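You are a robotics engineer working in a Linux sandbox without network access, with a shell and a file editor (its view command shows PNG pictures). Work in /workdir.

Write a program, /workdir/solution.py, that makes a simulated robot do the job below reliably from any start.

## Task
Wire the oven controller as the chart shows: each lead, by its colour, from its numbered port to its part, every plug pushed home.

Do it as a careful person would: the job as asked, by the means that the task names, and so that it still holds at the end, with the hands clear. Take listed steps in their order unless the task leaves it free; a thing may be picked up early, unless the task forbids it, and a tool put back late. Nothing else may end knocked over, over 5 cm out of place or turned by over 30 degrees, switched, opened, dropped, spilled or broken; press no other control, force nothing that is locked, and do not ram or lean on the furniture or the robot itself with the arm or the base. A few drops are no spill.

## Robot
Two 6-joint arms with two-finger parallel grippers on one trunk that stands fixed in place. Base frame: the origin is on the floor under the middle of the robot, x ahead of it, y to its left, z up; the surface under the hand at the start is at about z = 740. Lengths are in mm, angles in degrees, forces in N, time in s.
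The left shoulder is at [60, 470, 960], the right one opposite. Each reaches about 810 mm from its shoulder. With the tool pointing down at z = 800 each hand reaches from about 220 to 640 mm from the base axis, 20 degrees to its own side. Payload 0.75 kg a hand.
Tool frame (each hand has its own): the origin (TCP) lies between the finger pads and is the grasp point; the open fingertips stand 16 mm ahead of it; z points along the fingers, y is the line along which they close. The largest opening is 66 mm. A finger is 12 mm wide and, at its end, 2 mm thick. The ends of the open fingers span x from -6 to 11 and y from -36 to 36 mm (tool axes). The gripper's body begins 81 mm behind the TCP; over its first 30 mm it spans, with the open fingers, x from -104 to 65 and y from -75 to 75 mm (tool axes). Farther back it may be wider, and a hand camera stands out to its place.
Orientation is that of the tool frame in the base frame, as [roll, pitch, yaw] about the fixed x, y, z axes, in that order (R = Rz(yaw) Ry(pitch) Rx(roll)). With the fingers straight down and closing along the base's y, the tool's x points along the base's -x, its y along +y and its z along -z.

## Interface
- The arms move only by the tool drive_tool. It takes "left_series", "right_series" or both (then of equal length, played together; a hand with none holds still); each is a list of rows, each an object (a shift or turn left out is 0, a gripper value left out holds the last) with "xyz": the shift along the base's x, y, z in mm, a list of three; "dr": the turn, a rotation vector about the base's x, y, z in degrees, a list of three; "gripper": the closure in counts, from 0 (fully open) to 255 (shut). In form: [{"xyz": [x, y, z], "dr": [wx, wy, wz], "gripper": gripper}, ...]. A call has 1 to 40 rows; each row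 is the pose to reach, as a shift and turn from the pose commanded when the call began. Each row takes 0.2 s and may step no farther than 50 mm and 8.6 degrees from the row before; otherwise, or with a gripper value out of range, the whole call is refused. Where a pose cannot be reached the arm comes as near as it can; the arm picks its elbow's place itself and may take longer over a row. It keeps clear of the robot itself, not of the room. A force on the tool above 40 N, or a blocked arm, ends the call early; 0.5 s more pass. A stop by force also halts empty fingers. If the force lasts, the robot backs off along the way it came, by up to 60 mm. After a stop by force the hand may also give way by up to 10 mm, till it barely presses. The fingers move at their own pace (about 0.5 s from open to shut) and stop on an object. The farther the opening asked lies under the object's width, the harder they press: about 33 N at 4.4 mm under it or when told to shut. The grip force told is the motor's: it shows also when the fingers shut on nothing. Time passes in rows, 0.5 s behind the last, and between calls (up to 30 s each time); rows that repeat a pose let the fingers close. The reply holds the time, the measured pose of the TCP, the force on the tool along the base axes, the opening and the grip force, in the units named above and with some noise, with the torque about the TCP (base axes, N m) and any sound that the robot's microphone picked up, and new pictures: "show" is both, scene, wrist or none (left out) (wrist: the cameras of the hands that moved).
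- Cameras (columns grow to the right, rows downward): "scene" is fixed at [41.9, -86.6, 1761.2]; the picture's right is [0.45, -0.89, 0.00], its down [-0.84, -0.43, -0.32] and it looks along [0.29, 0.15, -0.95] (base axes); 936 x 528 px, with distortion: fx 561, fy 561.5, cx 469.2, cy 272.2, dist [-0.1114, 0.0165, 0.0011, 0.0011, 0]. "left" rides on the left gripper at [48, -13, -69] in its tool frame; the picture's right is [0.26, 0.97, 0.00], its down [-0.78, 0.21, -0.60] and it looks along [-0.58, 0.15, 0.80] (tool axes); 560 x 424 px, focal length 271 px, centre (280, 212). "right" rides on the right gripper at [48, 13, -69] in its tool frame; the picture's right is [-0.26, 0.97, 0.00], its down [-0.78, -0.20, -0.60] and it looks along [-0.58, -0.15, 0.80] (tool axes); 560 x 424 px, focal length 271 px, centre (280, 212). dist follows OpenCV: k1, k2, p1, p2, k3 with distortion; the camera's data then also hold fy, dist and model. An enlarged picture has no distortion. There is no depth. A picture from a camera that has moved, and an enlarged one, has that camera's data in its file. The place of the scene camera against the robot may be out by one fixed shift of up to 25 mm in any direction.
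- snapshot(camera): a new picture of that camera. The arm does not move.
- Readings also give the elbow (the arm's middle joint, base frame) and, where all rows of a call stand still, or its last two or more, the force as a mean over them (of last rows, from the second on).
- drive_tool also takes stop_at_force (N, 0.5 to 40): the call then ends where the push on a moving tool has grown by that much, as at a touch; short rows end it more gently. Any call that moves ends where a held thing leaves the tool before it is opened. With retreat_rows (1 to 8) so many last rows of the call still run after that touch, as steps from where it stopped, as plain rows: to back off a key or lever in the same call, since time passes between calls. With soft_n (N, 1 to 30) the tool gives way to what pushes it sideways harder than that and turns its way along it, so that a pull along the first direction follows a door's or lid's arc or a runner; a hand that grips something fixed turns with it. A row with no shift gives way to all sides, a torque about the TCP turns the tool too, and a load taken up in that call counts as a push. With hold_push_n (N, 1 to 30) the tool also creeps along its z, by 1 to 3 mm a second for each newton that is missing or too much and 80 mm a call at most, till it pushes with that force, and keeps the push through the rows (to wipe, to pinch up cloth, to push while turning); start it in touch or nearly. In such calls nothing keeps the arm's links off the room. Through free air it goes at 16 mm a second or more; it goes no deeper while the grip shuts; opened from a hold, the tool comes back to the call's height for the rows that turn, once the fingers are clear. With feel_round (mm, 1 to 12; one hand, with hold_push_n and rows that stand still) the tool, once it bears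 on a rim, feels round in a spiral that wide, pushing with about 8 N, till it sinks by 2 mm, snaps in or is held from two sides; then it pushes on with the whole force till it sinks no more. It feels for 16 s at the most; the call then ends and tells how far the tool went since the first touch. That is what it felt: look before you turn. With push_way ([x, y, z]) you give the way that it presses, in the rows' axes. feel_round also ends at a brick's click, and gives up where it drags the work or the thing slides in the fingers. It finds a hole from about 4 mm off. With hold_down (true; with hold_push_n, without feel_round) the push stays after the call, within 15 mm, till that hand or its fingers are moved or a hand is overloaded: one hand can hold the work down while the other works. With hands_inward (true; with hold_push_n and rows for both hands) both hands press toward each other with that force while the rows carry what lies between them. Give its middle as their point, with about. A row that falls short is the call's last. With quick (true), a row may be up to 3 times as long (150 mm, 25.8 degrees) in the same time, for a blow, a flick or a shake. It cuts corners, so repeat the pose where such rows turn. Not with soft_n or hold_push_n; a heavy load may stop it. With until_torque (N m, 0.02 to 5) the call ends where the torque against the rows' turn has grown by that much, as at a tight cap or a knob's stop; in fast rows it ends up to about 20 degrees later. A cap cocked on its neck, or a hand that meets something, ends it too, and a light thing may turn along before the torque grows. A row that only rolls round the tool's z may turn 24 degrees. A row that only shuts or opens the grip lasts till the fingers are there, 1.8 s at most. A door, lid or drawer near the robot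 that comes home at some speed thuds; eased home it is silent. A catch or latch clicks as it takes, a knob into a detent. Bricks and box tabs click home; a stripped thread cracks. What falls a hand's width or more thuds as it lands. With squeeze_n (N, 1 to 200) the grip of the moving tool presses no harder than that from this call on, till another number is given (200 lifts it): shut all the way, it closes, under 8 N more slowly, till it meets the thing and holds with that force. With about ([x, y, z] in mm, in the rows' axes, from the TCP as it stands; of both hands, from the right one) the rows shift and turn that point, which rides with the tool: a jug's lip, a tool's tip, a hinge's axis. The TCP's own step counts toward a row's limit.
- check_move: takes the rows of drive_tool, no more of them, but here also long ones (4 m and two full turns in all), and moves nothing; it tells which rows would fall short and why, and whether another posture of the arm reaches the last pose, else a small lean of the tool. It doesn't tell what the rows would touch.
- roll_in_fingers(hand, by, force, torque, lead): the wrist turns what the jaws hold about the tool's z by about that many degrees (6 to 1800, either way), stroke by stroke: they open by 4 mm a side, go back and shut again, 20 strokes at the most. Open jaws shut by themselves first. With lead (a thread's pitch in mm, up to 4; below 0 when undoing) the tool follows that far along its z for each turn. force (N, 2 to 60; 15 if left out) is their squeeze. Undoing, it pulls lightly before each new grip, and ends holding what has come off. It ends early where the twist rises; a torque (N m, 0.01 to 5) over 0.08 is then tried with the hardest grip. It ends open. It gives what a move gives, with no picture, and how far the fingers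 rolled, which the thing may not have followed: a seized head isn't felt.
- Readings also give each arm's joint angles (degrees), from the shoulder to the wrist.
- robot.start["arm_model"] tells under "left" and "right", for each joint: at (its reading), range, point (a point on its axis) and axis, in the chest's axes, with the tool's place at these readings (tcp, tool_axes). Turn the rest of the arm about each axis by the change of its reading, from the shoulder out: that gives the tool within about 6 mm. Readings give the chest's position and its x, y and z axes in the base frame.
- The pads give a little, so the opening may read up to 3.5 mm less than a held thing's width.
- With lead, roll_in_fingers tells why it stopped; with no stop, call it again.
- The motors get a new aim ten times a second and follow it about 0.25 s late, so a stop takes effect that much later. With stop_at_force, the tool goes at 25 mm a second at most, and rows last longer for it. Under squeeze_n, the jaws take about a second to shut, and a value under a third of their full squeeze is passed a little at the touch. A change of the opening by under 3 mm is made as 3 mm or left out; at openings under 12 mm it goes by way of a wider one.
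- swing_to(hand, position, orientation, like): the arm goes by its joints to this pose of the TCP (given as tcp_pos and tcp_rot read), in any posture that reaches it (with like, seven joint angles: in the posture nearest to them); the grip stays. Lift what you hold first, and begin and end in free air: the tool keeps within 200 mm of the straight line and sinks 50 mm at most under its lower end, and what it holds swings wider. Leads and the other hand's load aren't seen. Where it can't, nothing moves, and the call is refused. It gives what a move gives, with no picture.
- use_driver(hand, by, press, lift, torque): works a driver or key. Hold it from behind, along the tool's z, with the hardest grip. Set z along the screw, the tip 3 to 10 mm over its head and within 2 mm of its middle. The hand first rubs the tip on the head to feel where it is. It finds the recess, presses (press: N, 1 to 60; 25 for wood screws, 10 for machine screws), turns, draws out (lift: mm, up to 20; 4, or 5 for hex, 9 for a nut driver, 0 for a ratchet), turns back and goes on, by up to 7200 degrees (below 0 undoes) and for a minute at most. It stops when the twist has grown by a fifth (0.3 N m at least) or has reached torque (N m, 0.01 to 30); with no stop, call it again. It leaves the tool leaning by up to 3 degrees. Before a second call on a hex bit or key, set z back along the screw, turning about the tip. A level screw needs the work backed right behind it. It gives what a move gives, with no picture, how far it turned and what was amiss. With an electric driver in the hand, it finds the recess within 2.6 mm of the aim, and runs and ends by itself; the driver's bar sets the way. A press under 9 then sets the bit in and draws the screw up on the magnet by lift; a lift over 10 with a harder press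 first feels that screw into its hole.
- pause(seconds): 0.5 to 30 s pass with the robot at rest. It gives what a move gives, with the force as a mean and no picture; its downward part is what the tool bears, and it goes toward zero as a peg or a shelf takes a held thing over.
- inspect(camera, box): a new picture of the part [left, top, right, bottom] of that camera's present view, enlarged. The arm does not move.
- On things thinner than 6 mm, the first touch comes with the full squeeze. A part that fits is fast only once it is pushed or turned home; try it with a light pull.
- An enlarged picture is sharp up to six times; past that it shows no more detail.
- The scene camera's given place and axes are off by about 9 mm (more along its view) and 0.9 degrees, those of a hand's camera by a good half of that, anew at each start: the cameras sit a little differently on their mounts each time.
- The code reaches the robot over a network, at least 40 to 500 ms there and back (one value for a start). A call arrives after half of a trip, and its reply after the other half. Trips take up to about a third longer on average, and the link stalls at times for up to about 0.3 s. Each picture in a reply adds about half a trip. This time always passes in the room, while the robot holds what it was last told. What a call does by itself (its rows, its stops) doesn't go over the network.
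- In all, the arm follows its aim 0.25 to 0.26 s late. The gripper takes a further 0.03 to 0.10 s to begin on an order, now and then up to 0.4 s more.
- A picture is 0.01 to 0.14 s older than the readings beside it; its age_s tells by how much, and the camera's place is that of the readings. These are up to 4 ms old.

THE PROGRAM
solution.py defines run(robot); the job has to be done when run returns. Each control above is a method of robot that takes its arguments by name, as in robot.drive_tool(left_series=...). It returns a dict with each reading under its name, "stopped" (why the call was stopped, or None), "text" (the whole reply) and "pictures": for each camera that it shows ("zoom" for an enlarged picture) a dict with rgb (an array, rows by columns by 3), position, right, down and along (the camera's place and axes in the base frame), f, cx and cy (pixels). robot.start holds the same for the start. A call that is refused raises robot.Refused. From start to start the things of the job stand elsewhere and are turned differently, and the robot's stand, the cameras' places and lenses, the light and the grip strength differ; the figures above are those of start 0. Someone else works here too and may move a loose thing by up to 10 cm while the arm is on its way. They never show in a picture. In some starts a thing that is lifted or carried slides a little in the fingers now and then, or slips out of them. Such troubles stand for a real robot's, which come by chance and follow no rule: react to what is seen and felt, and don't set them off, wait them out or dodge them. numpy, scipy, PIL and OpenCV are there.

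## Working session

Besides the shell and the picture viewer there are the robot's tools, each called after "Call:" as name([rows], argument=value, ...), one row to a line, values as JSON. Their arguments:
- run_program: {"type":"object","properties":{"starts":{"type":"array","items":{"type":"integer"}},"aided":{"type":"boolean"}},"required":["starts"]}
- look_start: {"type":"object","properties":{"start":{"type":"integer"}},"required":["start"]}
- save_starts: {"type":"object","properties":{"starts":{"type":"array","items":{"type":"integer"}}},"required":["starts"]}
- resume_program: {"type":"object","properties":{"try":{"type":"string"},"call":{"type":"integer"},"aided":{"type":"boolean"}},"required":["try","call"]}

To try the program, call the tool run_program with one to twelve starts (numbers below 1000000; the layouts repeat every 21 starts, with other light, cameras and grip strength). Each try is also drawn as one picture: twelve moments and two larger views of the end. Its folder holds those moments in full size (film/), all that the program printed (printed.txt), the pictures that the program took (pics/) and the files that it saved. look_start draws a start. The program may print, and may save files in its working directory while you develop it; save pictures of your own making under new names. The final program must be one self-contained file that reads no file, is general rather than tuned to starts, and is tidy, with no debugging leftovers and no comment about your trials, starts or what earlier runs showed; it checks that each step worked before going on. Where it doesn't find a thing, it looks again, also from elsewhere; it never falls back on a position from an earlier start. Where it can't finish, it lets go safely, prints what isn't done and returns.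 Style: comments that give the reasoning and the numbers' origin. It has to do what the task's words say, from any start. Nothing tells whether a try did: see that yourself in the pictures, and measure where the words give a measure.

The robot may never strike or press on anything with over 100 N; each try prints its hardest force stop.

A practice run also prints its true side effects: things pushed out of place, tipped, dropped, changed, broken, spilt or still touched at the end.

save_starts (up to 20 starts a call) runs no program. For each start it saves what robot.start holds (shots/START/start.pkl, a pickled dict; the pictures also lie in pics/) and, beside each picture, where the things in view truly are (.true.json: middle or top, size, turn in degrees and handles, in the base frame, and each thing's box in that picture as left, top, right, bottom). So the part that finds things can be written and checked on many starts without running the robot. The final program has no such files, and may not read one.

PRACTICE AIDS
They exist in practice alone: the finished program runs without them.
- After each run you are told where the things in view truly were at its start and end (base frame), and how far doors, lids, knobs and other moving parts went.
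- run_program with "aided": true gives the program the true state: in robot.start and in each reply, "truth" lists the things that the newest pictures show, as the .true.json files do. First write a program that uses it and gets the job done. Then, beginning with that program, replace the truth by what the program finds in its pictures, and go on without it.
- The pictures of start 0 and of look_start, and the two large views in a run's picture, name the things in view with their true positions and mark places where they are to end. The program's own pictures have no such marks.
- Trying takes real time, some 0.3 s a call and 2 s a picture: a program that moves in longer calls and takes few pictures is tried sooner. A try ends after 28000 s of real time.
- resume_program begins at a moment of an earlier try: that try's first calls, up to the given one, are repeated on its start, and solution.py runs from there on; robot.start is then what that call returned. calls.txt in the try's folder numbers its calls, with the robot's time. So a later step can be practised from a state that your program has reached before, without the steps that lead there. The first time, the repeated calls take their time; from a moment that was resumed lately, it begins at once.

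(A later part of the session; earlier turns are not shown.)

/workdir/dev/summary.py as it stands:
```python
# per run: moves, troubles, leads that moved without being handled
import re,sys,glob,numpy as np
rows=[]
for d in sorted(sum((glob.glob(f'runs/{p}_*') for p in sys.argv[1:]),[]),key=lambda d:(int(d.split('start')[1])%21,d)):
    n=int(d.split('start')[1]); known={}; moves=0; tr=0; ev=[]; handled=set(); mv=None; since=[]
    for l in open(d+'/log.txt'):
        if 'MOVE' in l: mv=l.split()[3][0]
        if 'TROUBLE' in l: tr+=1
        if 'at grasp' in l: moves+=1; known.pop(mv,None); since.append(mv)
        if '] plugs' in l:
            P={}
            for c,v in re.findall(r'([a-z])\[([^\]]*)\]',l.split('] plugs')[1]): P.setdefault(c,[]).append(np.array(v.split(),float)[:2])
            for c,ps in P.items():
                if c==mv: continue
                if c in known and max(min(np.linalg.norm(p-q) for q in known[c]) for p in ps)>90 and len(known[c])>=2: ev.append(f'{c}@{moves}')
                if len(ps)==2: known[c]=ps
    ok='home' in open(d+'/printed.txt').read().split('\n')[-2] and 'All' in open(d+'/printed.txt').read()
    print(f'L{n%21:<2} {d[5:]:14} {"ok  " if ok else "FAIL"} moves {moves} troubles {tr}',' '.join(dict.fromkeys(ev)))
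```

```bash
cd /workdir && grep -H "stopped" runs/047_*/log.txt | cut -c1-260; python3 dev/summary.py 047 | cut -c1-200; grep -n -B12 -A3 "TROUBLE" runs/047_start152/log.txt | cut -c1-220
```

```text
runs/047_start129/log.txt:[604 866s] send right 2 [-20.93 -80.37  51.25] q [ 51.  45.  79. -33.  39.  77.] lag [-3.73 -0.35 -1.87 -2.14 -1.47 -0.18] F [-2.2 -2.8  2.1] 12.6 stopped in row 2 (right hand): the force on the tool passed its limit at 40 N (the read
runs/047_start129/log.txt:[760 1070s] send left 2 [-13.62   2.77  52.91] q [ 51.  48.  73. -26.  35.  76.] lag [-4.09 -2.43 -2.09 -2.32 -2.37 -0.72] F [1.8 0.7 0. ] 12.6 stopped in row 2 (left hand): the force on the tool passed its limit at 40 N (the readings
runs/047_start133/log.txt:[836 1116s] send left 2 [-19.67  41.24  50.34] q [ 53.  43.  85. -47.  30.  92.] lag [-4.08 -1.58 -2.2  -2.6  -1.34  0.4 ] F [ 0.3 -2.9  4. ] 12.5 stopped in row 2 (left hand): the force on the tool passed its limit at 42 N (the readi
runs/047_start152/log.txt:[633 820s] send left 2 [-17.87   2.57  52.67] q [ 52.  48.  73. -29.  36.  79.] lag [-4.07 -1.83 -2.2  -2.08 -1.46 -0.72] F [-1.3  1.1  1.5] 12.5 stopped in row 2 (left hand): the force on the tool passed its limit at 40 N (the readin
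runs/047_start154/log.txt:[482 622s] send left 2 [-13.49   2.32  51.86] q [ 53.  48.  72. -30.  34.  75.] lag [-4.33 -1.88 -1.95 -1.59 -1.71 -0.8 ] F [ 4.9 -9.   2.4] 12.5 stopped in row 2 (left hand): the force on the tool passed its limit at 40 N (the readin
runs/047_start173/log.txt:[644 956s] send left 2 [-15.54   2.38  51.54] q [ 52.  48.  72. -28.  36.  77.] lag [-4.08 -0.68 -1.6  -1.5  -1.65 -0.33] F [-6.6  8.5  1.2] 12.5 stopped in row 2 (left hand): the force on the tool passed its limit at 40 N (the readin
runs/047_start176/log.txt:[795 1020s] send right 2 [-21.87 -42.38  51.25] q [ 49.  53.  67. -40.  34.  86.] lag [-3.76 -0.52 -2.03 -2.17 -0.58 -0.54] F [-7.5 -8.4  2.8] 12.5 stopped in row 2 (right hand): the force on the tool passed its limit at 40 N (the rea
runs/047_start179/log.txt:[624 972s] send left 2 [-15.56   1.95  51.91] q [ 53.  49.  71. -32.  37.  77.] lag [-4.41 -2.19 -2.16 -2.08 -1.69 -0.1 ] F [-4.1  5.4  0.4] 12.6 stopped in row 2 (left hand): the force on the tool passed its limit at 40 N (the readin
L3  047_start129   ok   moves 28 troubles 0 
L5  047_start152   ok   moves 32 troubles 1 
L5  047_start173   ok   moves 30 troubles 0 
L7  047_start133   ok   moves 30 troubles 0 
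L7  047_start154   ok   moves 30 troubles 0 
L7  047_start175   ok   moves 30 troubles 0 
L8  047_start176   ok   moves 29 troubles 0 
L11 047_start179   ok   moves 29 troubles 0 
2803-[1075 1387s] send left 3 [-135.68  107.96   20.11] q [ 57.  34. 107. -40.  33.  94.] lag [-0.07 -0.3  -0.56 -0.68 -0.42  0.49] F [-6.   8.8  5.5] 11.7 
2804-[1075 1387s]    miss [ 0.07  0.02  0.12  0.41 -0.04  0.17]
2805-[1076 1388s] send left 1 [-135.01  107.64   19.31] q [ 57.  34. 107. -41.  33.  94.] lag [-0.09 -0.5  -0.47 -0.21 -0.36  0.51] F [-4.1  7.5  4.8] 21.6 
2806-[1077 1389s] send left 3 [-141.64  105.53   65.2 ] q [ 58.  27. 108. -36.  37.  90.] lag [-0.24 -2.12 -0.57  0.45  0.38 -0.84] F [  7.8 -11.3  -6.9] 21.6 
2807-[1077 1389s]    miss [-0.58 -0.6   0.09  1.88 -2.07  2.8 ]
2808-[1078 1392s] send left 12 [-147.51  126.23  116.74] q [48. 24. 97.  1. 60.  2.] lag [-0.34 -0.28 -1.06  0.09  0.75 -0.08] F [-10.1  10.8  -0.7] 65.6 
2809-[1078 1392s]    miss [ 0.13 -0.23 -0.16  0.56  0.4  -3.26]
2810-[1079 1392s] picture left 271
2811-[1079 1392s] locate left [ 0.02  0.01  0.02 -0.1  -0.06 -0.02] 187 0.86 True 1
2812-[1079 1392s]   blob green [-126.44  111.46   -6.81] 1.7 [-1.26 -0.91 -0.88 -4.78 -2.45] 89 0.88
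2813-[1079 1392s]   blob yellow [  -5.06  -86.59 -178.27] 0.97 [-2.05 -1.88 -0.09 -1.24  0.85] 21 0.23
2814-[1079 1392s] plugs g[-128.  111.  -12.]
2815:[1079 1392s] TROUBLE the green plug does not sit well in the fingers
2816-[1079 1392s] order ('green',) {} [('green', -1)]
2817-[1079 1392s] MOVE green [-127.8   110.71  -11.59] left (20, 0) FONTE 2.72 None 
2818-[1080 1394s] send left 2 [-143.26  128.67  120.11] q [47. 24. 96.  1. 61.  2.] lag [-0.35 -2.58 -0.72  0.3   0.34 -0.02] F [-1.8  1.2 -8.4] 65.6 
```

```bash
cd /workdir && cat src/g_plan.py
```

```text
# ---------------------------------------------------------------- planning

OPEN_TO_PICK, OPEN_TO_LET_GO = 28.0, 22.0  # mm; 7 and 4 mm of air beside the barrel
TABLE_FRONT, TABLE_ENDS = -290, (-670, 600)  # x and y in the board's frame
# The hand's x, z and lean in a hoist. The lead is 490 mm long from the fingers on, and the more the hand
# leans, the straighter it hangs. Being stiff, it hangs 50 mm behind the fingers. Drawing back while
# paying out lays the far plug over so that it points forward.
RISING = ((-130, 220, 20), (-130, 380, 45), (-130, 550, 70))
CROSSING = (-90, 560, 70)
PAYING_OUT = ((-55, 490, 65), (-170, 410, 50), (-250, 280, 25), (-220, 130, 10))


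class Table:
    """What the hand cameras last saw lying in front of the board."""

    def __init__(self):
        self.plugs = []  # the newest first
        self.last_y = {}  # colour: where to begin looking for a plug that has gone missing
        self.colours = {colour: np.zeros(TopView.SHAPE, np.float32) for colour in COLOURS}
        self.fresh = {colour: np.zeros(TopView.SHAPE, np.float32) for colour in COLOURS}  # seen since that lead moved

    def note(self, top):
        found = top.plugs()

        def gone(old):
            return (any(new.colour == old.colour and apart(old.pose, new.pose) < 15 for new in found)
                    or top.shows(old.pose) and top.plug_score(old.colour, flat(old.pose))[0] < 0.6)
        for old in filter(gone, self.plugs):
            self.forget(old)
        self.plugs = found + self.plugs
        for colour, shares in top.colours.items():
            self.colours[colour][top.seen] = shares[top.seen]
            self.fresh[colour][top.seen] = 1

    def stir(self, colour):
        """This lead is being moved, so where its cord was tells nothing any more."""
        self.colours[colour][:] = self.fresh[colour][:] = 0

    def known(self, colour, spot):
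        """Whether this spot has been seen since any of the other leads moved."""
        corners = list(product((-15, 15), repeat=2))
        return all(TopView.at(seen, flat(spot), corners).min() > 0.5
                   for other, seen in self.fresh.items() if other != colour)

    def others(self, plug):
        return [other for other in self.plugs if apart(other.pose, plug.pose) > BARREL_RADIUS]

    def forget(self, plug):
        self.plugs = self.others(plug)
        self.last_y[plug.colour] = plug.pose[1, 3]

    def beside(self, plug, place):
        """How far to either side of place, which is on this plug, the axis of another one passes."""
        axis = spaced(SLEEVE_END * X, PIN_TIP * X, 12)
        points = [point for other in self.others(plug) for point in carry(inv(place) @ other.pose, axis)]
        return min((abs(y) for x, y, _ in points if abs(x) < 10), default=np.inf)

    def clutter(self, colour, places, xs, ys):
        """The part of this patch of a plug's frame that other leads cover, for each place."""
        others = np.max([shares for other, shares in self.colours.items() if other != colour], axis=0)
        return TopView.at(others, places, [(x, y) for x in xs for y in ys]).mean(1)


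def threat(places, socket, other):
    """0 to 1 for plugs lying at these places: how much the cord from socket to other
    is in the way. It runs like a Bezier arch, 130 mm deep over a span of 320 and 165
    over 225, and hangs in the air for the first 100 mm, where it would come between the fingers."""
    t, span = np.linspace(-0.05, 0.5, 12), SOCKETS[other] - SOCKETS[socket]
    x = SLEEVE_END - BARREL_HALF - 4 * (250 - 0.38 * abs(span)) * t * (1 - t)
    y = SOCKETS[socket] + span * t * t * (3 - 2 * t)
    away = np.hypot(places[..., :1] - x, places[..., 1:2] - y) / (18 + 20 * t)
    return (np.interp(t, (0.2, 0.35), (1, 0.5)) * np.exp(-0.5 * away ** 2)).max(-1)


# A move goes to the socket, or else to the spot. A hoist also has a landing: the y for the lead's other plug.
Move = namedtuple("Move", "cost plug arm grip socket spot landing", defaults=[None])
Bay = namedtuple("Bay", "side edge")  # the table from side * y = edge outward; side 1 is the left


class End:
    """The places where one end of a lead can be, the present one first: what it costs to
    put it there and to take it from there in each way, and to leave it there for good."""

    def __init__(self, places, putting, taking, leaving, seated):
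        self.places, self.leaving, self.seated = np.array(places), np.array(leaving), np.array(seated)
        self.putting, self.taking = np.float32(putting), np.float32(taking)


class Planner:
    """Chooses the next move. Neither arm reaches far past the middle and a cord is short, so
    a lead walks to its sockets plug by plug, and changes hands on the table. Costs are in
    units of strain."""

    # The hand's lean, and its heading against the plug's. Leaning lifts the hand's body over the boxes.
    GRIPS = [*product((0, 8, 15, 20, 25, 30), [0]), *product((0, 15), (180, -180))]
    LAY_ROLLS = (0, -10, 10, -20, 20)
    MOVE = 2.5  # the cost of any move
    # Spots keep 58 mm from the table's edges, and so far from the face that the hand clears the boxes.
    XS, YS = range(TABLE_FRONT + 58, -111, 20), range(TABLE_ENDS[0] + 58, TABLE_ENDS[1] - 58, 24)

    def __init__(self, arms, table, chart, wired):
        self.table, self.chart, self.wired = table, chart, wired
        self.failures = Counter()  # for each lead, arm and grip
        self.used = []  # the colour and the spot of each plug that was laid down
        self.hoists = Counter()  # for each lead
        self.farthest = {}  # for each lead and side: how far out both its plugs have been since its last hoist
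        self.spots = np.array([pose((x, y, BARREL_RADIUS), heading)
                               for x, y, heading in product(self.XS, self.YS, (0, -25, 25, -55, 55))])
        self.ways = [(arm, grip) for arm in arms for grip in self.GRIPS]
        self.laying = self.winding(self.spots) + [self.lay_costs(arm, self.spots, self.hold(grip)).min(0)
                                                  for arm, grip in self.ways]
        self.picking = {side: self.pick_costs(side) for side in (-1, 1)}
        self.hanging = {arm: np.array([max(arm.strain(arm.aloft(y, *stage)) for stage in (CROSSING, PAYING_OUT[0]))
                                       for y in self.YS]) for arm in arms}

    # ------------------------------------------------------------ what the arms can do

    @staticmethod
    def hold(grip, along=-2.0):
        return grip_on_plug(grip[0], along, grip[1])

    def winding(self, plugs):
        """For each way, infinite for the plugs that it holds only after a whole turn of the wrist.
        Carrying a plug from one side of that limit to the other would twist a loop into its cord."""
        turned = [heading_of(plugs) + grip[1] - arm.facing(plugs[..., :3, 3])[1] for arm, grip in self.ways]
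        return np.where(np.abs(turned) > 180, np.inf, 0)

    def lay_costs(self, arm, spots, hold):
        """For each roll about the plug's axis, which lets an arm reach farther sideways."""
        return np.array([arm.strain(spots @ pose(roll=roll) @ hold) + (roll / 28) ** 2 for roll in self.LAY_ROLLS])

    def pick_costs(self, side):
        """For each way and spot. The cord is stiff enough to swing a plug that is
        let go by up to 60 degrees, towards pointing away from its partner."""
        costs = np.array([self.winding(plugs) + [arm.strain(plugs @ self.hold(grip)) for arm, grip in self.ways]
                          for plugs in (self.spots @ pose(heading=side * swing) for swing in (5, 30, 55))])
        return np.minimum(costs, costs.min(0) + 2 * self.MOVE).mean(0)

    def room(self, tool, opening, socket=None):
        """A cost for the hand coming within 10 mm of the board or its plugs, but for the one in socket."""
        free = clearance(tool, hand_points(opening), self.wired.keys() - {socket})
        return np.inf if free < 2 else (max(0, 10 - free) / 6) ** 2

    def lift(self, arm, plug, hold):
        """The cost of picking up with this hold on the plug, and the best roll. A roll
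        takes the wrist off straight, but one fingertip then slides on the table."""
        options = [(np.inf, 0)]
        for roll in (0, -12, 12):
            tool = plug @ pose(roll=roll) @ hold
            cost = arm.strain(np.array([tool, shifted(tool, 45 * Z)])).max() + (roll / 12) ** 2
            if cost < min(options)[0]:
                options.append((cost + self.room(tool, OPEN_TO_PICK), roll))
        return min(options)

    def lifting(self, plug, begun=None):
        """The cost of picking this plug up in each way. One that has failed before is
        dearer; near ties go to the arm that has begun to move this plug."""
        ready = begun.arm if begun and apart(begun.plug.pose, plug.pose) < 25 else None
        return self.winding(plug.pose) + [self.lift(arm, plug.pose, self.hold(grip))[0] - (arm is ready)
                                          + self.failures[plug.colour, arm.side, grip] for arm, grip in self.ways]

    def entry(self, arm, socket, hold):
        """The cost of plugging in with this hold on the plug, and the best roll."""
        options = [(np.inf, 0)]
        for roll in range(-35, 36, 7):
            before, home = (in_line(socket, depth, roll) @ hold for depth in (-25, HOME))
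            cost = 2.5 * (arm.strain(np.array([before, home])).max() + (roll / 28) ** 2)
            if cost < min(options)[0]:
                options.append((cost + self.room(home, OPEN_TO_LET_GO, socket), roll))
        return min(options)

    # ------------------------------------------------------------ which lead is next

    def free_sockets(self, colour):
        return sorted((socket for socket in self.chart[colour] if socket not in self.wired), key=SOCKETS.get)

    def loose(self, colour):
        """The lead's loose plugs as far as they are known, from right to left like its free sockets."""
        newest = [plug for plug in self.table.plugs if plug.colour == colour][:len(self.free_sockets(colour))]
        return sorted(newest, key=lambda plug: plug.pose[1, 3])

    def all_found(self, colour):
        return len(self.loose(colour)) == len(self.free_sockets(colour))

    def hooked(self, colour, side):
        """Whether this lead has come back from this side since it was hoisted. Then
        it hangs on another, and pulling it away again would only tighten the tangle."""
        out = min(side * plug.pose[1, 3] for plug in self.loose(colour))
        key = colour, side, self.hoists[colour]
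        self.farthest[key] = max(out, self.farthest.get(key, out))
        return out < self.farthest[key] - 40

    def stuck(self, colour, side):
        """Whether it is no use trying any longer to get this lead out to this side."""
        moves = sum(lead == colour for lead, _ in self.used)
        return self.hooked(colour, side) and self.hoists[colour] >= 3 or moves >= 9

    def staging(self, order):
        """A loose plug that gets under a wired cord links with it when it is lifted. So each
        lead has to wait clear of the stretch of table that those before it will use.
        Gives the effort for this order, and a bay for each lead that has to make way."""
        ys = {colour: np.array([plug.pose[1, 3] for plug in self.loose(colour)]) for colour in order}
        effort, bays, edges = 0, {}, {1: -np.inf, -1: -np.inf}
        for rank, colour in enumerate(order):
            effort += 10 * rank * (len(ys[colour]) == 1)  # what is begun is finished first
            side = 1 if ys[colour].mean() > ys[order[0]].mean() else -1
            out, stuck = np.sort(side * ys[colour]), self.stuck(colour, side)
            passed = sum(side * ys[earlier].mean() > out.mean() for earlier in order[:rank])
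            effort += 10 * passed  # crossing another lead could link the two
            if out[0] < edges[side] - 20:  # plugs do not stay quite where they are laid
                if not stuck:
                    bays[colour] = Bay(side, edges[side])
                parked = np.maximum(out, edges[side] + 52 * np.arange(len(out)))
                effort += (4 if stuck else 1) * np.sum((parked > out + 20) + (parked - out) / 200)
                effort += max(0, parked[-1] - max(side * y for y in self.YS)) / 20
                edges[side] = parked[-1] + 52
            sockets = np.array([SOCKETS[name] for name in self.chart[colour]])
            for side in edges:
                edges[side] = max(edges[side], *side * ys[colour], *side * sockets + 50)
        return effort, bays

    def next_lead(self, colours):
        """Of these, the lead to move next, and its bay if it only makes way. The outermost goes first."""
        order = min(permutations(colours), key=lambda order: self.staging(order)[0])
        bays = self.staging(order)[1]
        log('order', order, bays, [(c, s) for c in colours for s in (1, -1) if self.hooked(c, s)])
        return bays.popitem() if bays else (order[0], None)

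    # ------------------------------------------------------------ the moves of one lead

    def untidiness(self, colour, hoisted=False):
        """For each spot: cords under the plug or the fingers, other plugs near, a cord left askew or hanging
        off the table. A spot that this lead has used before gets dearer, so that no plan goes round in circles."""
        places = flat(self.spots)
        cost = 8 * self.table.clutter(colour, places, np.arange(-24, 44, 4), np.arange(-12, 13, 4))
        cost += 8 * self.table.clutter(colour, places, np.arange(-12, 13, 3), np.arange(-21, 22, 3))
        for sockets in self.chart.values():
            if all(socket in self.wired for socket in sockets):
                cost += 3 * np.maximum(*(threat(places, *ends) for ends in permutations(sockets)))
        along = np.array([[x, 0, 0, 1] for x in (-40, -10, 15, 40)], float).T
        for other in (plug for plug in self.table.plugs if not (hoisted and plug.colour == colour)):
            offsets = (self.spots @ along)[..., None] - (other.pose @ along)[:, None]
            cost += (np.maximum(0, 45 - np.linalg.norm(offsets, axis=1).min((1, 2))) / 10) ** 2
        for lead, spot in self.used:
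            cost += (lead == colour) * np.exp(-((places - flat(spot))[:, :2] ** 2).sum(1) / 30 ** 2)
        return cost + (places[:, 2] / 60) ** 2 + (np.maximum(0, -195 - places[:, 0]) / 50) ** 2

    def end(self, colour, socket, side, untidy, bay):
        """The End of a lead that belongs in this socket."""
        never = np.full(len(self.ways), np.inf)
        if socket in self.wired:
            return End([in_line(socket)], np.c_[never], np.c_[never], [0], [True])
        plug = self.loose(colour)[self.free_sockets(colour).index(socket)]
        goal = [SOCKETS[name] for name in self.chart[colour]] if bay is None else bay.side * (bay.edge + np.r_[0, 60])
        (_, y, heading), ys = flat(self.spots).T, [plug.pose[1, 3], *goal]
        keep = ((min(ys) - 70 < y) & (y < max(ys) + 70) & (side * heading > -40)
                & (untidy + self.laying.min(0) < 8))
        places = np.array([plug.pose, in_line(socket), *self.spots[keep]])
        # A lean of 25 degrees clears the boxes best and still lets the camera see the socket.
        entering = [np.inf if grip[1] or bay
                    else self.entry(arm, socket, self.hold(grip))[0] + ((grip[0] - 25) / 20) ** 2
                    for arm, grip in self.ways]
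        seated = np.arange(len(places)) == 1
        leaving = np.where(seated, 0, np.inf)
        if bay:  # at its edge, and so far forward that the cord stays on the table
            x, y, _ = flat(places).T
            past = bay.side * y - bay.edge
            leaving = np.maximum(past / 100, -past / 2) + np.maximum(0, max(self.XS) - x) / 50
        return End(places, self.MOVE + np.c_[never, entering, (self.laying + untidy)[:, keep]],
                   np.c_[self.lifting(plug), never, self.picking[side][:, keep]], leaving, seated)

    @staticmethod
    def cord_costs(mover, partner, side, sockets):
        """For mover arriving at each place while partner is at each of its own. The cord needs some of
        its length for its bends: past 340 mm it tugs at a seated partner, or drags a loose one along.
        Near the table's edge, where the cord hangs over, it does so sooner and could pull the plug off.
        Swapping the ends over would twist a loop into the cord, so mover keeps to its side."""
        tails = [(end.places @ np.r_[SLEEVE_END, 0, 0, 1])[:, :2] for end in (mover, partner)]
        offset = tails[0][:, None] - tails[1]
        length = np.linalg.norm(offset, axis=2)
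        tug = np.where(length > 345, np.inf, (np.maximum(0, length - 300) / 45) ** 2)
        slack = np.interp(partner.places[:, 0, 3] - TABLE_FRONT, (20, 110), (240, 320))
        cost = np.where(partner.seated, tug, (np.maximum(0, length - slack) / 25) ** 2)
        cost += np.clip((45 - side * offset[..., 1]) / 15, 0, 3.5) ** 2
        cost[mover.seated] += 3 * threat(flat(partner.places), *sockets)
        cost[:, partner.seated] += 3 * threat(flat(mover.places), *sockets[::-1])[:, None]
        cost[np.ix_(mover.seated, partner.seated)] = 0
        return np.float32(cost)

    def walk(self, colour, bay, begun):
        """The first move of the lead's cheapest way into its sockets, or into the bay, plug by
        plug. It is found backward from the goal, over all pairs of places of the two ends."""
        sockets, untidy = sorted(self.chart[colour], key=SOCKETS.get), self.untidiness(colour)
        right, left = (self.end(colour, socket, side, untidy, bay) for socket, side in zip(sockets, (-1, 1)))
        to_go = np.float32(right.leaving[:, None] + left.leaving)
        ends = [(right, sockets[0], to_go, self.cord_costs(right, left, -1, sockets)),
                (left, sockets[1], to_go.T, self.cord_costs(left, right, 1, sockets[::-1]))]
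        for end, _, rest, cord in ends * 5:
            arriving = rest + cord
            for putting, taking in zip(end.putting, end.taking):
                np.minimum(rest, taking[:, None] + (putting[:, None] + arriving).min(0), out=rest)
        moves = []
        for plug, (end, socket, rest, cord) in zip(self.loose(colour), (e for e in ends if e[1] not in self.wired)):
            costs = self.lifting(plug, begun)[:, None] + end.putting + (rest + cord)[:, 0]
            way, place = np.unravel_index(costs.argmin(), costs.shape)
            goal = (socket, None) if end.seated[place] else (None, end.places[place])
            moves.append(Move(costs.min(), plug, *self.ways[way], *goal))
        return min(moves, key=lambda move: move.cost)

    def hoist(self, colour, bay, begun):
        """The best move that lifts the whole lead by one plug and lays it out anew in
        the front row of spots, in the bay or towards its sockets. The plugs come to
        lie 120 mm apart, the far one within 35 mm of its aim."""
        x, ys, heading = flat(self.spots).T
        row = (x == max(self.XS)) & (heading == 0)
        ys = ys[row]
        if bay:
            off = np.maximum((bay.side * ys - bay.edge) / 100, (bay.edge - bay.side * ys) / 20)
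        else:
            off = np.abs(ys - np.mean([SOCKETS[socket] for socket in self.chart[colour]])) / 200
        untidy, scatter = self.untidiness(colour, True)[row], np.exp(-((ys[:, None] - ys) / 35) ** 2)
        # Past the last spot, where the table ends, is worse than on top of another plug.
        landing = off + 12 + scatter @ (np.minimum(untidy, 8) - 12) / scatter.sum(1).max()
        spacing = ((np.abs(ys[:, None] - ys) - 120) / 15) ** 2
        laying = (self.laying[:, row] + untidy + off)[..., None] + landing + spacing
        laying += np.array([self.hanging[arm] for arm, _ in self.ways])[:, None]
        moves = []
        for plug in self.loose(colour):
            # Held back to front, the cord would hang down ahead of the hand, over the board.
            rising = [np.inf if grip[1] else arm.strain(arm.aloft(plug.pose[1, 3], *RISING[-1]))
                      for arm, grip in self.ways]
            costs = (self.lifting(plug, begun) + rising)[:, None, None] + laying + np.abs(ys - plug.pose[1, 3]) / 300
            way, held, far = np.unravel_index(costs.argmin(), costs.shape)
            moves.append(Move(costs.min(), plug, *self.ways[way], None, self.spots[row][held], ys[far]))
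        return min(moves, key=lambda move: move.cost)

    def next_move(self, colour, bay=None, begun=None):
        """The leads lie through one another, so each is hoisted first, and again if it gets hooked.
        A hoist also fetches a plug that is out of reach or out of sight."""
        plans = [self.walk] * self.all_found(colour) + [self.hoist] * (len(self.free_sockets(colour)) == 2)
        if not self.hoists[colour] or bay and self.hooked(colour, bay.side):
            plans.reverse()
        for plan in plans:
            move = plan(colour, bay, begun)
            if np.isfinite(move.cost):
                return move
        for plug in self.loose(colour):
            self.table.forget(plug)  # it may have been seen wrongly
        raise Trouble(f"no hand can get at the {colour} plugs")

    def refuge(self, move):
        """A clear spot near where this move's plug lay."""
        away = np.linalg.norm((self.spots - move.plug.pose)[:, :3, 3], axis=1)
        laying = self.laying[self.ways.index((move.arm, move.grip))]
        return self.spots[np.argmin(laying + self.untidiness(move.plug.colour) + away / 25)]
```

```bash
cd /workdir && cat src/a_geometry.py src/b_fitting.py
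```

```text
"""Wires the oven controller as its chart shows.

The arms' readings are degrees and millimetres off, so all work is done in the
board's own frame: every hand picture that shows the board refines a calibration
of the arm that took it. The chart is read from a picture. The leads lie through
one another, so each is first lifted free and laid out where no other will cover
it. It is then walked to its two sockets, changing hands on the table where one
arm's reach ends. Each plug is lined up by the hand's camera and pushed until it
snaps, and its seat is measured in a picture, then and again at the end.

Lengths are in mm, angles in degrees, forces in N.
"""

from collections import Counter, namedtuple
from contextlib import suppress
from itertools import permutations, product

import cv2
import numpy as np
from scipy.spatial.transform import Rotation

# ---------------------------------------------------------------- poses
# A pose is a 4 x 4 matrix. A small change of pose is six numbers: a rotation
# vector in degrees and a shift in mm.


def unit(v):
    v = np.asarray(v, float)
    return v / (np.linalg.norm(v, axis=-1, keepdims=True) + 1e-12)


def turn(rotvec):
    return Rotation.from_rotvec(np.array(rotvec, float), degrees=True).as_matrix()


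def pose(position=(0, 0, 0), heading=0.0, pitch=0.0, roll=0.0):
    """Pose whose x axis has this heading and points up by pitch."""
    T = np.eye(4)
    T[:3, :3] = Rotation.from_euler("xyz", [roll, -pitch, heading], degrees=True).as_matrix()
    T[:3, 3] = position
    return T


def frame(axes, position):
    """Pose from axes (columns) that may be a little out of square."""
    u, _, vt = np.linalg.svd(np.array(axes, float))
    T = pose(position)
    T[:3, :3] = u @ vt
    return T


def inv(T):
    return np.linalg.inv(T)


def carry(T, points):
    return np.asarray(points, float) @ T[:3, :3].T + T[:3, 3]


def nudge(T, change):
    """T turned about its own origin and shifted, in its parent's axes."""
    moved = T.copy()
    moved[:3, :3] = turn(change[:3]) @ T[:3, :3]
    moved[:3, 3] += change[3:]
    return moved


def shifted(T, shift):
    return pose(shift) @ T


def gap(goal, T):
    """The change that nudges T onto goal."""
    rotvec = Rotation.from_matrix(goal[:3, :3] @ T[:3, :3].T).as_rotvec(degrees=True)
    return np.r_[rotvec, goal[:3, 3] - T[:3, 3]]


def apart(A, B):
    return np.linalg.norm(A[:3, 3] - B[:3, 3])


def heading_of(T):
    return np.degrees(np.arctan2(T[..., 1, 0], T[..., 0, 0]))


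def flat(T):
    """x, y and heading, for one pose or many."""
    return np.stack([T[..., 0, 3], T[..., 1, 3], heading_of(T)], -1)


def wrapped(angle):
    return (angle + 180) % 360 - 180


def spaced(a, b, count):
    """Points evenly spread between a and b, without the ends."""
    return np.linspace(np.array(a, float), np.array(b, float), count + 2)[1:-1]


# ---------------------------------------------------------------- pictures


def tone(rgb):
    """Brightness and two hue values as logarithms, so that exposure and colour
    cast only add a constant. The 12 keeps the grain of dark pixels down."""
    r, g, b = np.moveaxis(np.log(np.asarray(rgb, np.float32) + 12), -1, 0)
    return np.stack([(r + g + b) / 3, r - g, g - b], -1)


def sample(image, uv):
    """Image values at sub-pixel places."""
    rows = np.float32(uv).reshape(-1, uv.shape[-2], 2)
    values = cv2.remap(image, rows[..., 0], rows[..., 1], cv2.INTER_LINEAR,
                       borderMode=cv2.BORDER_REPLICATE)
    return values.reshape(uv.shape[:-1] + image.shape[2:])


class View:
    """A picture with its lens. free marks the pixels that no finger hides."""

    def __init__(self, picture):
        self.f = float(picture["f"])
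        self.centre = np.array([picture["cx"], picture["cy"]], float)
        rgb = picture["rgb"]
        if "dist" in picture:
            lens = np.array([[self.f, 0, self.centre[0]],
                             [0, picture.get("fy", self.f), self.centre[1]], [0, 0, 1]])
            square = lens.copy()
            square[1, 1] = self.f
            rgb = cv2.undistort(rgb, lens, np.array(picture["dist"], float), None, square)
        self.rgb = rgb.astype(np.float32)
        self.size = np.array(rgb.shape[1::-1])
        self.free = np.ones(rgb.shape[:2], np.float32)
        axes = np.column_stack([picture["right"], picture["down"], picture["along"]])
        self.told = frame(axes, picture["position"])

    def pixels(self, camera, points):
        seen = (np.asarray(points, float) - camera[:3, 3]) @ camera[:3, :3]
        return self.project(seen)

    def project(self, seen):
        return self.centre + self.f * seen[..., :2] / np.maximum(seen[..., 2:], 1e-3)

    def pixels_for(self, camera, changes, points):
        """The points' pixels for each of many changes of the camera's pose."""
        eyes, axes = camera[:3, 3] + changes[:, 3:], turn(changes[:, :3]) @ camera[:3, :3]
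        return np.clip(self.project((points - eyes[:, None]) @ axes), -9, 9999)

    def shows(self, uv):
        inside = ((uv > 2) & (uv < self.size - 3)).all(-1)
        return inside & (sample(self.free, np.clip(uv, -9, 9999)) > 0.5)

    def tones(self):
        """Tone of each pixel against the grey that fills most of a picture: the table."""
        tones = tone(self.rgb)
        some = tones[::4, ::4][self.free[::4, ::4] > 0.5]
        grey = some[(np.hypot(some[:, 1], some[:, 2]) < 0.22) & (some[:, 0] > 4.2)]
        return tones - np.median(grey if len(grey) > 50 else some, axis=0)


class Outline:
    """Points on a thing's visible edges, each with the edge's direction, the way
    out of the thing, and how the colour changes that way (zero: unknown)."""

    def __init__(self):
        self.pieces = []

    def add(self, points, along, outward, step=(0, 0, 0), keep=True):
        columns = [np.broadcast_to(np.array(c, float), points.shape)
                   for c in (points, along, outward, unit(step))]
        self.pieces.append(np.stack(columns)[:, np.broadcast_to(keep, len(points))])

    def arrays(self):
        return np.concatenate(self.pieces, axis=1)


def find_edges(view, uv, normals, steps, reach):
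    """Offset along each normal to the best edge within reach pixels, and its strength."""
    t = np.arange(-reach - 1, reach + 1.01, 0.5)
    line = uv[:, None] + t[:, None] * normals[:, None]
    sideways = normals[:, None, ::-1] * [1, -1]
    profile = sum(sample(view.rgb, line + k * sideways) for k in (-1, 0, 1)) / 3
    slope = profile[:, 2:] - profile[:, :-2]
    strength = np.where(steps.any(1)[:, None], (slope * steps[:, None]).sum(2),
                        np.linalg.norm(slope, axis=2))
    before, here, after, t = strength[:, :-2], strength[:, 1:-1], strength[:, 2:], t[2:-2]
    peaks = np.where((here >= before) & (here > after), here, 0)
    best = np.argmax(peaks * np.exp(-0.5 * (t / (0.8 * reach + 0.5)) ** 2), axis=1)
    at = np.arange(len(uv)), best
    bend = np.minimum(before[at] - 2 * here[at] + after[at], -1e-6)
    return t[best] + np.clip(0.25 * (before[at] - after[at]) / bend, -0.5, 0.5), peaks[at]


class Fit:
    """Lays a model's outline on the edges of pictures from one camera pose.

    outline(eye) gives the model's edges as seen from eye, camera(x) the camera's
    pose in the model's frame for unknowns x, which are 0 with covariance prior
    beforehand. The search narrows through reaches (pixels). Afterwards x and
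    covariance hold the result, found the count of points that lie on an edge,
    and share their part of all that should show."""

    NOISE = 0.6  # pixels; edges scatter by 0.2, but neighbours err alike

    def __init__(self, views, outline, camera, prior, reaches, start=None):
        self.x = np.zeros(len(prior)) if start is None else np.array(start, float)
        self.covariance, self.found, self.share = prior, 0, 0.0
        belief = np.linalg.inv(prior)
        for reach in reaches:
            eye = camera(self.x)
            others = [camera(self.x + 0.01 * e) for e in np.eye(len(prior))]
            model = outline(eye[:3, 3])
            measured = [self.measure(view, model, eye, others, reach) for view in views]
            slopes, offsets, trust = (np.concatenate(m) for m in zip(*measured))
            if len(offsets) < 6:
                return
            change = np.zeros(len(prior))
            for width in np.geomspace(reach, max(reach / 4, 1.0), 6):
                weight = trust / (1 + ((offsets - slopes @ change) / width) ** 2) ** 2
                weight /= max(self.NOISE, 0.15 * reach) ** 2
                information = slopes.T @ (weight[:, None] * slopes) + belief
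                change = np.linalg.solve(information, slopes.T @ (weight * offsets) - belief @ self.x)
            self.x = self.x + change
        on_edge = (np.abs(offsets - slopes @ change) < 1.0) & (trust > 0.3)
        self.covariance = np.linalg.inv(information)
        self.found, self.share = int(on_edge.sum()), float(on_edge.mean())

    @staticmethod
    def measure(view, model, eye, others, reach):
        points, along, outward, steps = model[:, view.shows(view.pixels(eye, model[0]))]
        if not len(points):
            return np.zeros((0, len(others))), np.zeros(0), np.zeros(0)
        uv = view.pixels(eye, points)
        normals = unit(view.pixels(eye, points + 0.1 * along) - uv)[:, ::-1] * [1, -1]
        normals *= np.sign(((view.pixels(eye, points + 0.1 * outward) - uv) * normals).sum(1))[:, None]
        offsets, strength = find_edges(view, uv, normals, steps, reach)
        slopes = np.stack([((view.pixels(o, points) - uv) * normals).sum(1) for o in others], 1)
        # Grain alone makes slopes of up to 4 grey levels a pixel.
        return slopes / 0.01, offsets, np.clip(strength / 4 - 1, 0, 1)


def search(score, spread, rounds, seed=0):
    """Best x of score(many x), by drawing ever closer round the best so far."""
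    random = np.random.default_rng(seed)
    best = np.zeros((1, len(spread)))
    for scale, count in rounds:
        drawn = best[random.integers(len(best), size=count)]
        x = np.vstack([best, drawn + random.normal(size=drawn.shape) * spread * scale])
        scores = np.concatenate([score(part) for part in np.array_split(x, 1 + len(x) // 500)])
        order = np.argsort(-scores)
        best = x[order[:max(3, int(25 * scale))]]
    return best[0], scores[order[0]]
```

```bash
cd /workdir && for f in runs/047_*/log.txt; do awk -v F=$f '/ AB /{ab=$NF} /swing/{sw=$0} /PUSH/{last=$0; if(st){print F, "AB",ab; print "   prev", prev; print "   stop", $0; st=0}; prev=$0} /stopped/{st=1; if (prev ~ /snap/) {print F, "AB", ab, "after snap", prev; st=0}}' $f; done | cut -c1-200; grep -n -B60 "TROUBLE" runs/047_start152/log.txt | grep -v "miss" | cut -c1-200 | head -50
```

```text
runs/047_start129/log.txt AB 1.5 after snap [603 865s] PUSH 11.11 [29.51  0.    0.  ] 0.0 snap [-23.8 -13.4   5.4] 0
runs/047_start129/log.txt AB 1.5 after snap [759 1069s] PUSH 19.09 [32.3  0.  12.3] 0.0 snap [-31.3  10.7  -3.1] 2
runs/047_start133/log.txt AB 1.5 after snap [835 1115s] PUSH 14.6 [31.08  0.    8.59] -4.5 snap [-31.1  12.7   3.6] 1
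runs/047_start152/log.txt AB 0.0 after snap [632 819s] PUSH 16.59 [29.88  0.    8.59] 0.0 snap [-25.2   6.5  -1. ] 1
runs/047_start154/log.txt AB 0.0 after snap [481 621s] PUSH 18.07 [31.37  0.    8.59] 0.0 snap [-31.8  13.7   0.1] 1
runs/047_start173/log.txt AB 0.0 after snap [643 954s] PUSH 14.77 [30.73  0.    0.  ] 0.0 snap [-22.1   7.9   4.9] 0
runs/047_start176/log.txt AB 1.5 after snap [794 1019s] PUSH 20.0 [31.22  0.    0.  ] 4.5 snap [-22.4  -1.2   7. ] 0
runs/047_start179/log.txt AB 0.0 after snap [623 971s] PUSH 20.5 [29.79  0.    8.8 ] 0.0 snap [-28.6   6.1  -3. ] 3
2755-[1051 1362s] send left 2 [-173.55  105.76   33.35] q [ 62.  30. 112. -41.  35. 101.] lag [-0.03 -2.45  0.14  0.07  0.5  -0.23] F [  6.5 -10.5  -7.4] 11.7 
2757-[1052 1363s] send left 2 [-173.65  105.86   50.43] q [ 62.  27. 112. -38.  37.  98.] lag [-0.26 -2.45 -0.51  0.41  0.39 -0.69] F [-0.2  0.  -9. ] 11.7 
2759-[1053 1364s] send left 2 [-173.42  105.98   67.29] q [ 62.  25. 111. -36.  39.  95.] lag [-0.33 -2.52 -0.61  0.4   0.26 -0.66] F [-1.   1.4 -8.2] 11.7 
2761-[1054 1365s] send left 2 [-172.77  105.97   84.96] q [ 62.  23. 111. -33.  41.  91.] lag [-0.08 -2.53 -0.38 -0.36  0.15  0.44] F [-0.9  1.5 -8.9] 11.7 
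2763-[1055 1366s] send left 2 [-173.19  104.96  102.3 ] q [ 62.  20. 111. -32.  43.  90.] lag [ 0.1  -2.42 -0.65  0.35  0.7  -0.52] F [ 3.6 -1.9 -8. ] 11.7 
2765-[1056 1367s] send left 2 [-174.28  106.84  118.31] q [ 62.  18. 110. -31.  46.  88.] lag [-0.14 -2.46 -0.81  0.34  0.42 -0.62] F [-0.8  1.7 -8. ] 11.7 
2767-[1057 1368s] send left 2 [-164.95  121.79  119.41] q [ 60.  17. 112. -31.  44.  85.] lag [-0.23 -2.56  0.27 -0.25 -0.03  0.05] F [  5.7 -12.9  -4.9] 11.7 
2769-[1058 1369s] send left 2 [-156.83  138.33  119.29] q [ 58.  16. 114. -31.  44.  84.] lag [-0.41 -2.69  0.41 -0.16 -0.21 -0.46] F [  6.7 -12.3  -4.5] 11.7 
2771-[1059 1370s] send left 2 [-148.    156.29  120.69] q [ 55.  14. 116. -32.  43.  82.] lag [-0.46 -2.5   0.39 -0.14 -0.39 -0.3 ] F [  5.9 -12.1  -3.4] 11.7 
2773-[1060 1371s] send left 2 [-140.59  174.04  120.47] q [ 53.  13. 118. -32.  41.  80.] lag [-0.64 -2.26  0.06  0.09 -0.41 -0.99] F [  7.5 -10.8  -4.1] 11.7 
2775-[1061 1372s] send left 2 [-131.18  191.63  120.15] q [ 50.  12. 119. -32.  40.  78.] lag [-0.48 -1.99 -0.32  0.08  0.08 -0.83] F [  7.3 -10.5  -3.5] 11.7 
2777-[1062 1373s] send left 2 [-121.53  207.53  119.31] q [ 47.  12. 120. -33.  39.  75.] lag [-0.44 -2.21 -0.08  0.02 -0.1  -0.53] F [  6.7 -10.4  -3.1] 11.7 
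2779-[1063 1374s] send left 2 [-112.75  224.08  119.18] q [ 44.  11. 121. -33.  38.  72.] lag [-0.48 -2.21 -0.28  0.55  0.26 -0.78] F [  9.4 -10.   -3.8] 11.7 
2781-[1064 1375s] send left 2 [-104.32  241.21  120.36] q [ 41.  10. 122. -33.  37.  70.] lag [-0.39 -1.95 -0.46  0.68  0.44 -0.8 ] F [ 8.  -9.4 -4.8] 11.7 
2783-[1065 1376s] send left 2 [-96.56 258.27 120.32] q [ 38.  10. 123. -33.  36.  66.] lag [-0.36 -1.81 -0.5   0.23  0.25 -0.58] F [ 8.2 -7.3 -4.1] 11.7 
2785-[1066 1377s] send left 2 [-87.85 274.39 120.08] q [ 35.  10. 123. -33.  35.  63.] lag [-0.41 -1.79 -0.5  -0.05  0.25 -0.46] F [ 9.9 -8.7 -4.5] 11.7 
2787-[1067 1378s] send left 2 [-78.72 292.3  119.93] q [ 32.  10. 124. -33.  34.  61.] lag [-0.46 -1.55 -0.44  0.39 -0.09 -1.22] F [ 9.9 -6.6 -1.9] 11.7 
2789-[1068 1379s] send left 2 [-69.5  309.   119.58] q [ 29.  10. 124. -32.  33.  57.] lag [-0.2  -1.45 -0.3  -0.19  0.05 -0.07] F [ 9.  -7.5 -3.1] 11.7 
2791-[1069 1380s] send left 2 [-68.88 308.31 102.51] q [ 29.  12. 124. -36.  31.  60.] lag [ 0.1   0.01  0.02 -0.44 -0.16  0.57] F [ 1.9 -1.   5.8] 11.7 
2793-[1070 1381s] send left 2 [-69.19 307.45  85.63] q [ 29.  15. 125. -39.  28.  64.] lag [ 0.02 -0.22  0.36 -0.89 -0.42  0.99] F [ 2.2 -0.9  5.5] 11.7 
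2795-[1071 1382s] send left 2 [-70.6  308.05  70.53] q [ 29.  17. 126. -44.  26.  70.] lag [-0.32  0.16  0.03 -0.63 -0.29  0.48] F [ 2.3 -1.3  5.4] 11.7 
2797-[1072 1383s] send left 2 [-70.89 308.03  50.87] q [ 29.  20. 126. -49.  24.  75.] lag [-0.39 -0.14  0.15 -1.19 -0.27  1.07] F [-0.7 -0.2  4.8] 11.7 
2799-[1073 1383s] barrel green [-0.11  7.12  5.01] [-0.68 -0.43  0.09 -0.29 -0.2 ] 19 0.25
2800-[1073 1383s] barrel green [0 0 0] [ 0.9  -0.02 -0.31 -0.87  0.84] 8 0.11
2801-[1074 1386s] send left 11 [-135.66  109.84   42.63] q [ 57.  30. 108. -38.  35.  92.] lag [-0.02 -0.13 -0.08 -0.18 -0.26 -0.02] F [ 1.8 -2.6  4.7] 11.7 
2803-[1075 1387s] send left 3 [-135.68  107.96   20.11] q [ 57.  34. 107. -40.  33.  94.] lag [-0.07 -0.3  -0.56 -0.68 -0.42  0.49] F [-6.   8.8  5.5] 11.7 
2805-[1076 1388s] send left 1 [-135.01  107.64   19.31] q [ 57.  34. 107. -41.  33.  94.] lag [-0.09 -0.5  -0.47 -0.21 -0.36  0.51] F [-4.1  7.5  4.8] 21.6 
2806-[1077 1389s] send left 3 [-141.64  105.53   65.2 ] q [ 58.  27. 108. -36.  37.  90.] lag [-0.24 -2.12 -0.57  0.45  0.38 -0.84] F [  7.8 -11.3  -6.9] 21.6 
2808-[1078 1392s] send left 12 [-147.51  126.23  116.74] q [48. 24. 97.  1. 60.  2.] lag [-0.34 -0.28 -1.06  0.09  0.75 -0.08] F [-10.1  10.8  -0.7] 65.6 
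2810-[1079 1392s] picture left 271
2811-[1079 1392s] locate left [ 0.02  0.01  0.02 -0.1  -0.06 -0.02] 187 0.86 True 1
2812-[1079 1392s]   blob green [-126.44  111.46   -6.81] 1.7 [-1.26 -0.91 -0.88 -4.78 -2.45] 89 0.88
2813-[1079 1392s]   blob yellow [  -5.06  -86.59 -178.27] 0.97 [-2.05 -1.88 -0.09 -1.24  0.85] 21 0.23
2814-[1079 1392s] plugs g[-128.  111.  -12.]
2815:[1079 1392s] TROUBLE the green plug does not sit well in the fingers
```

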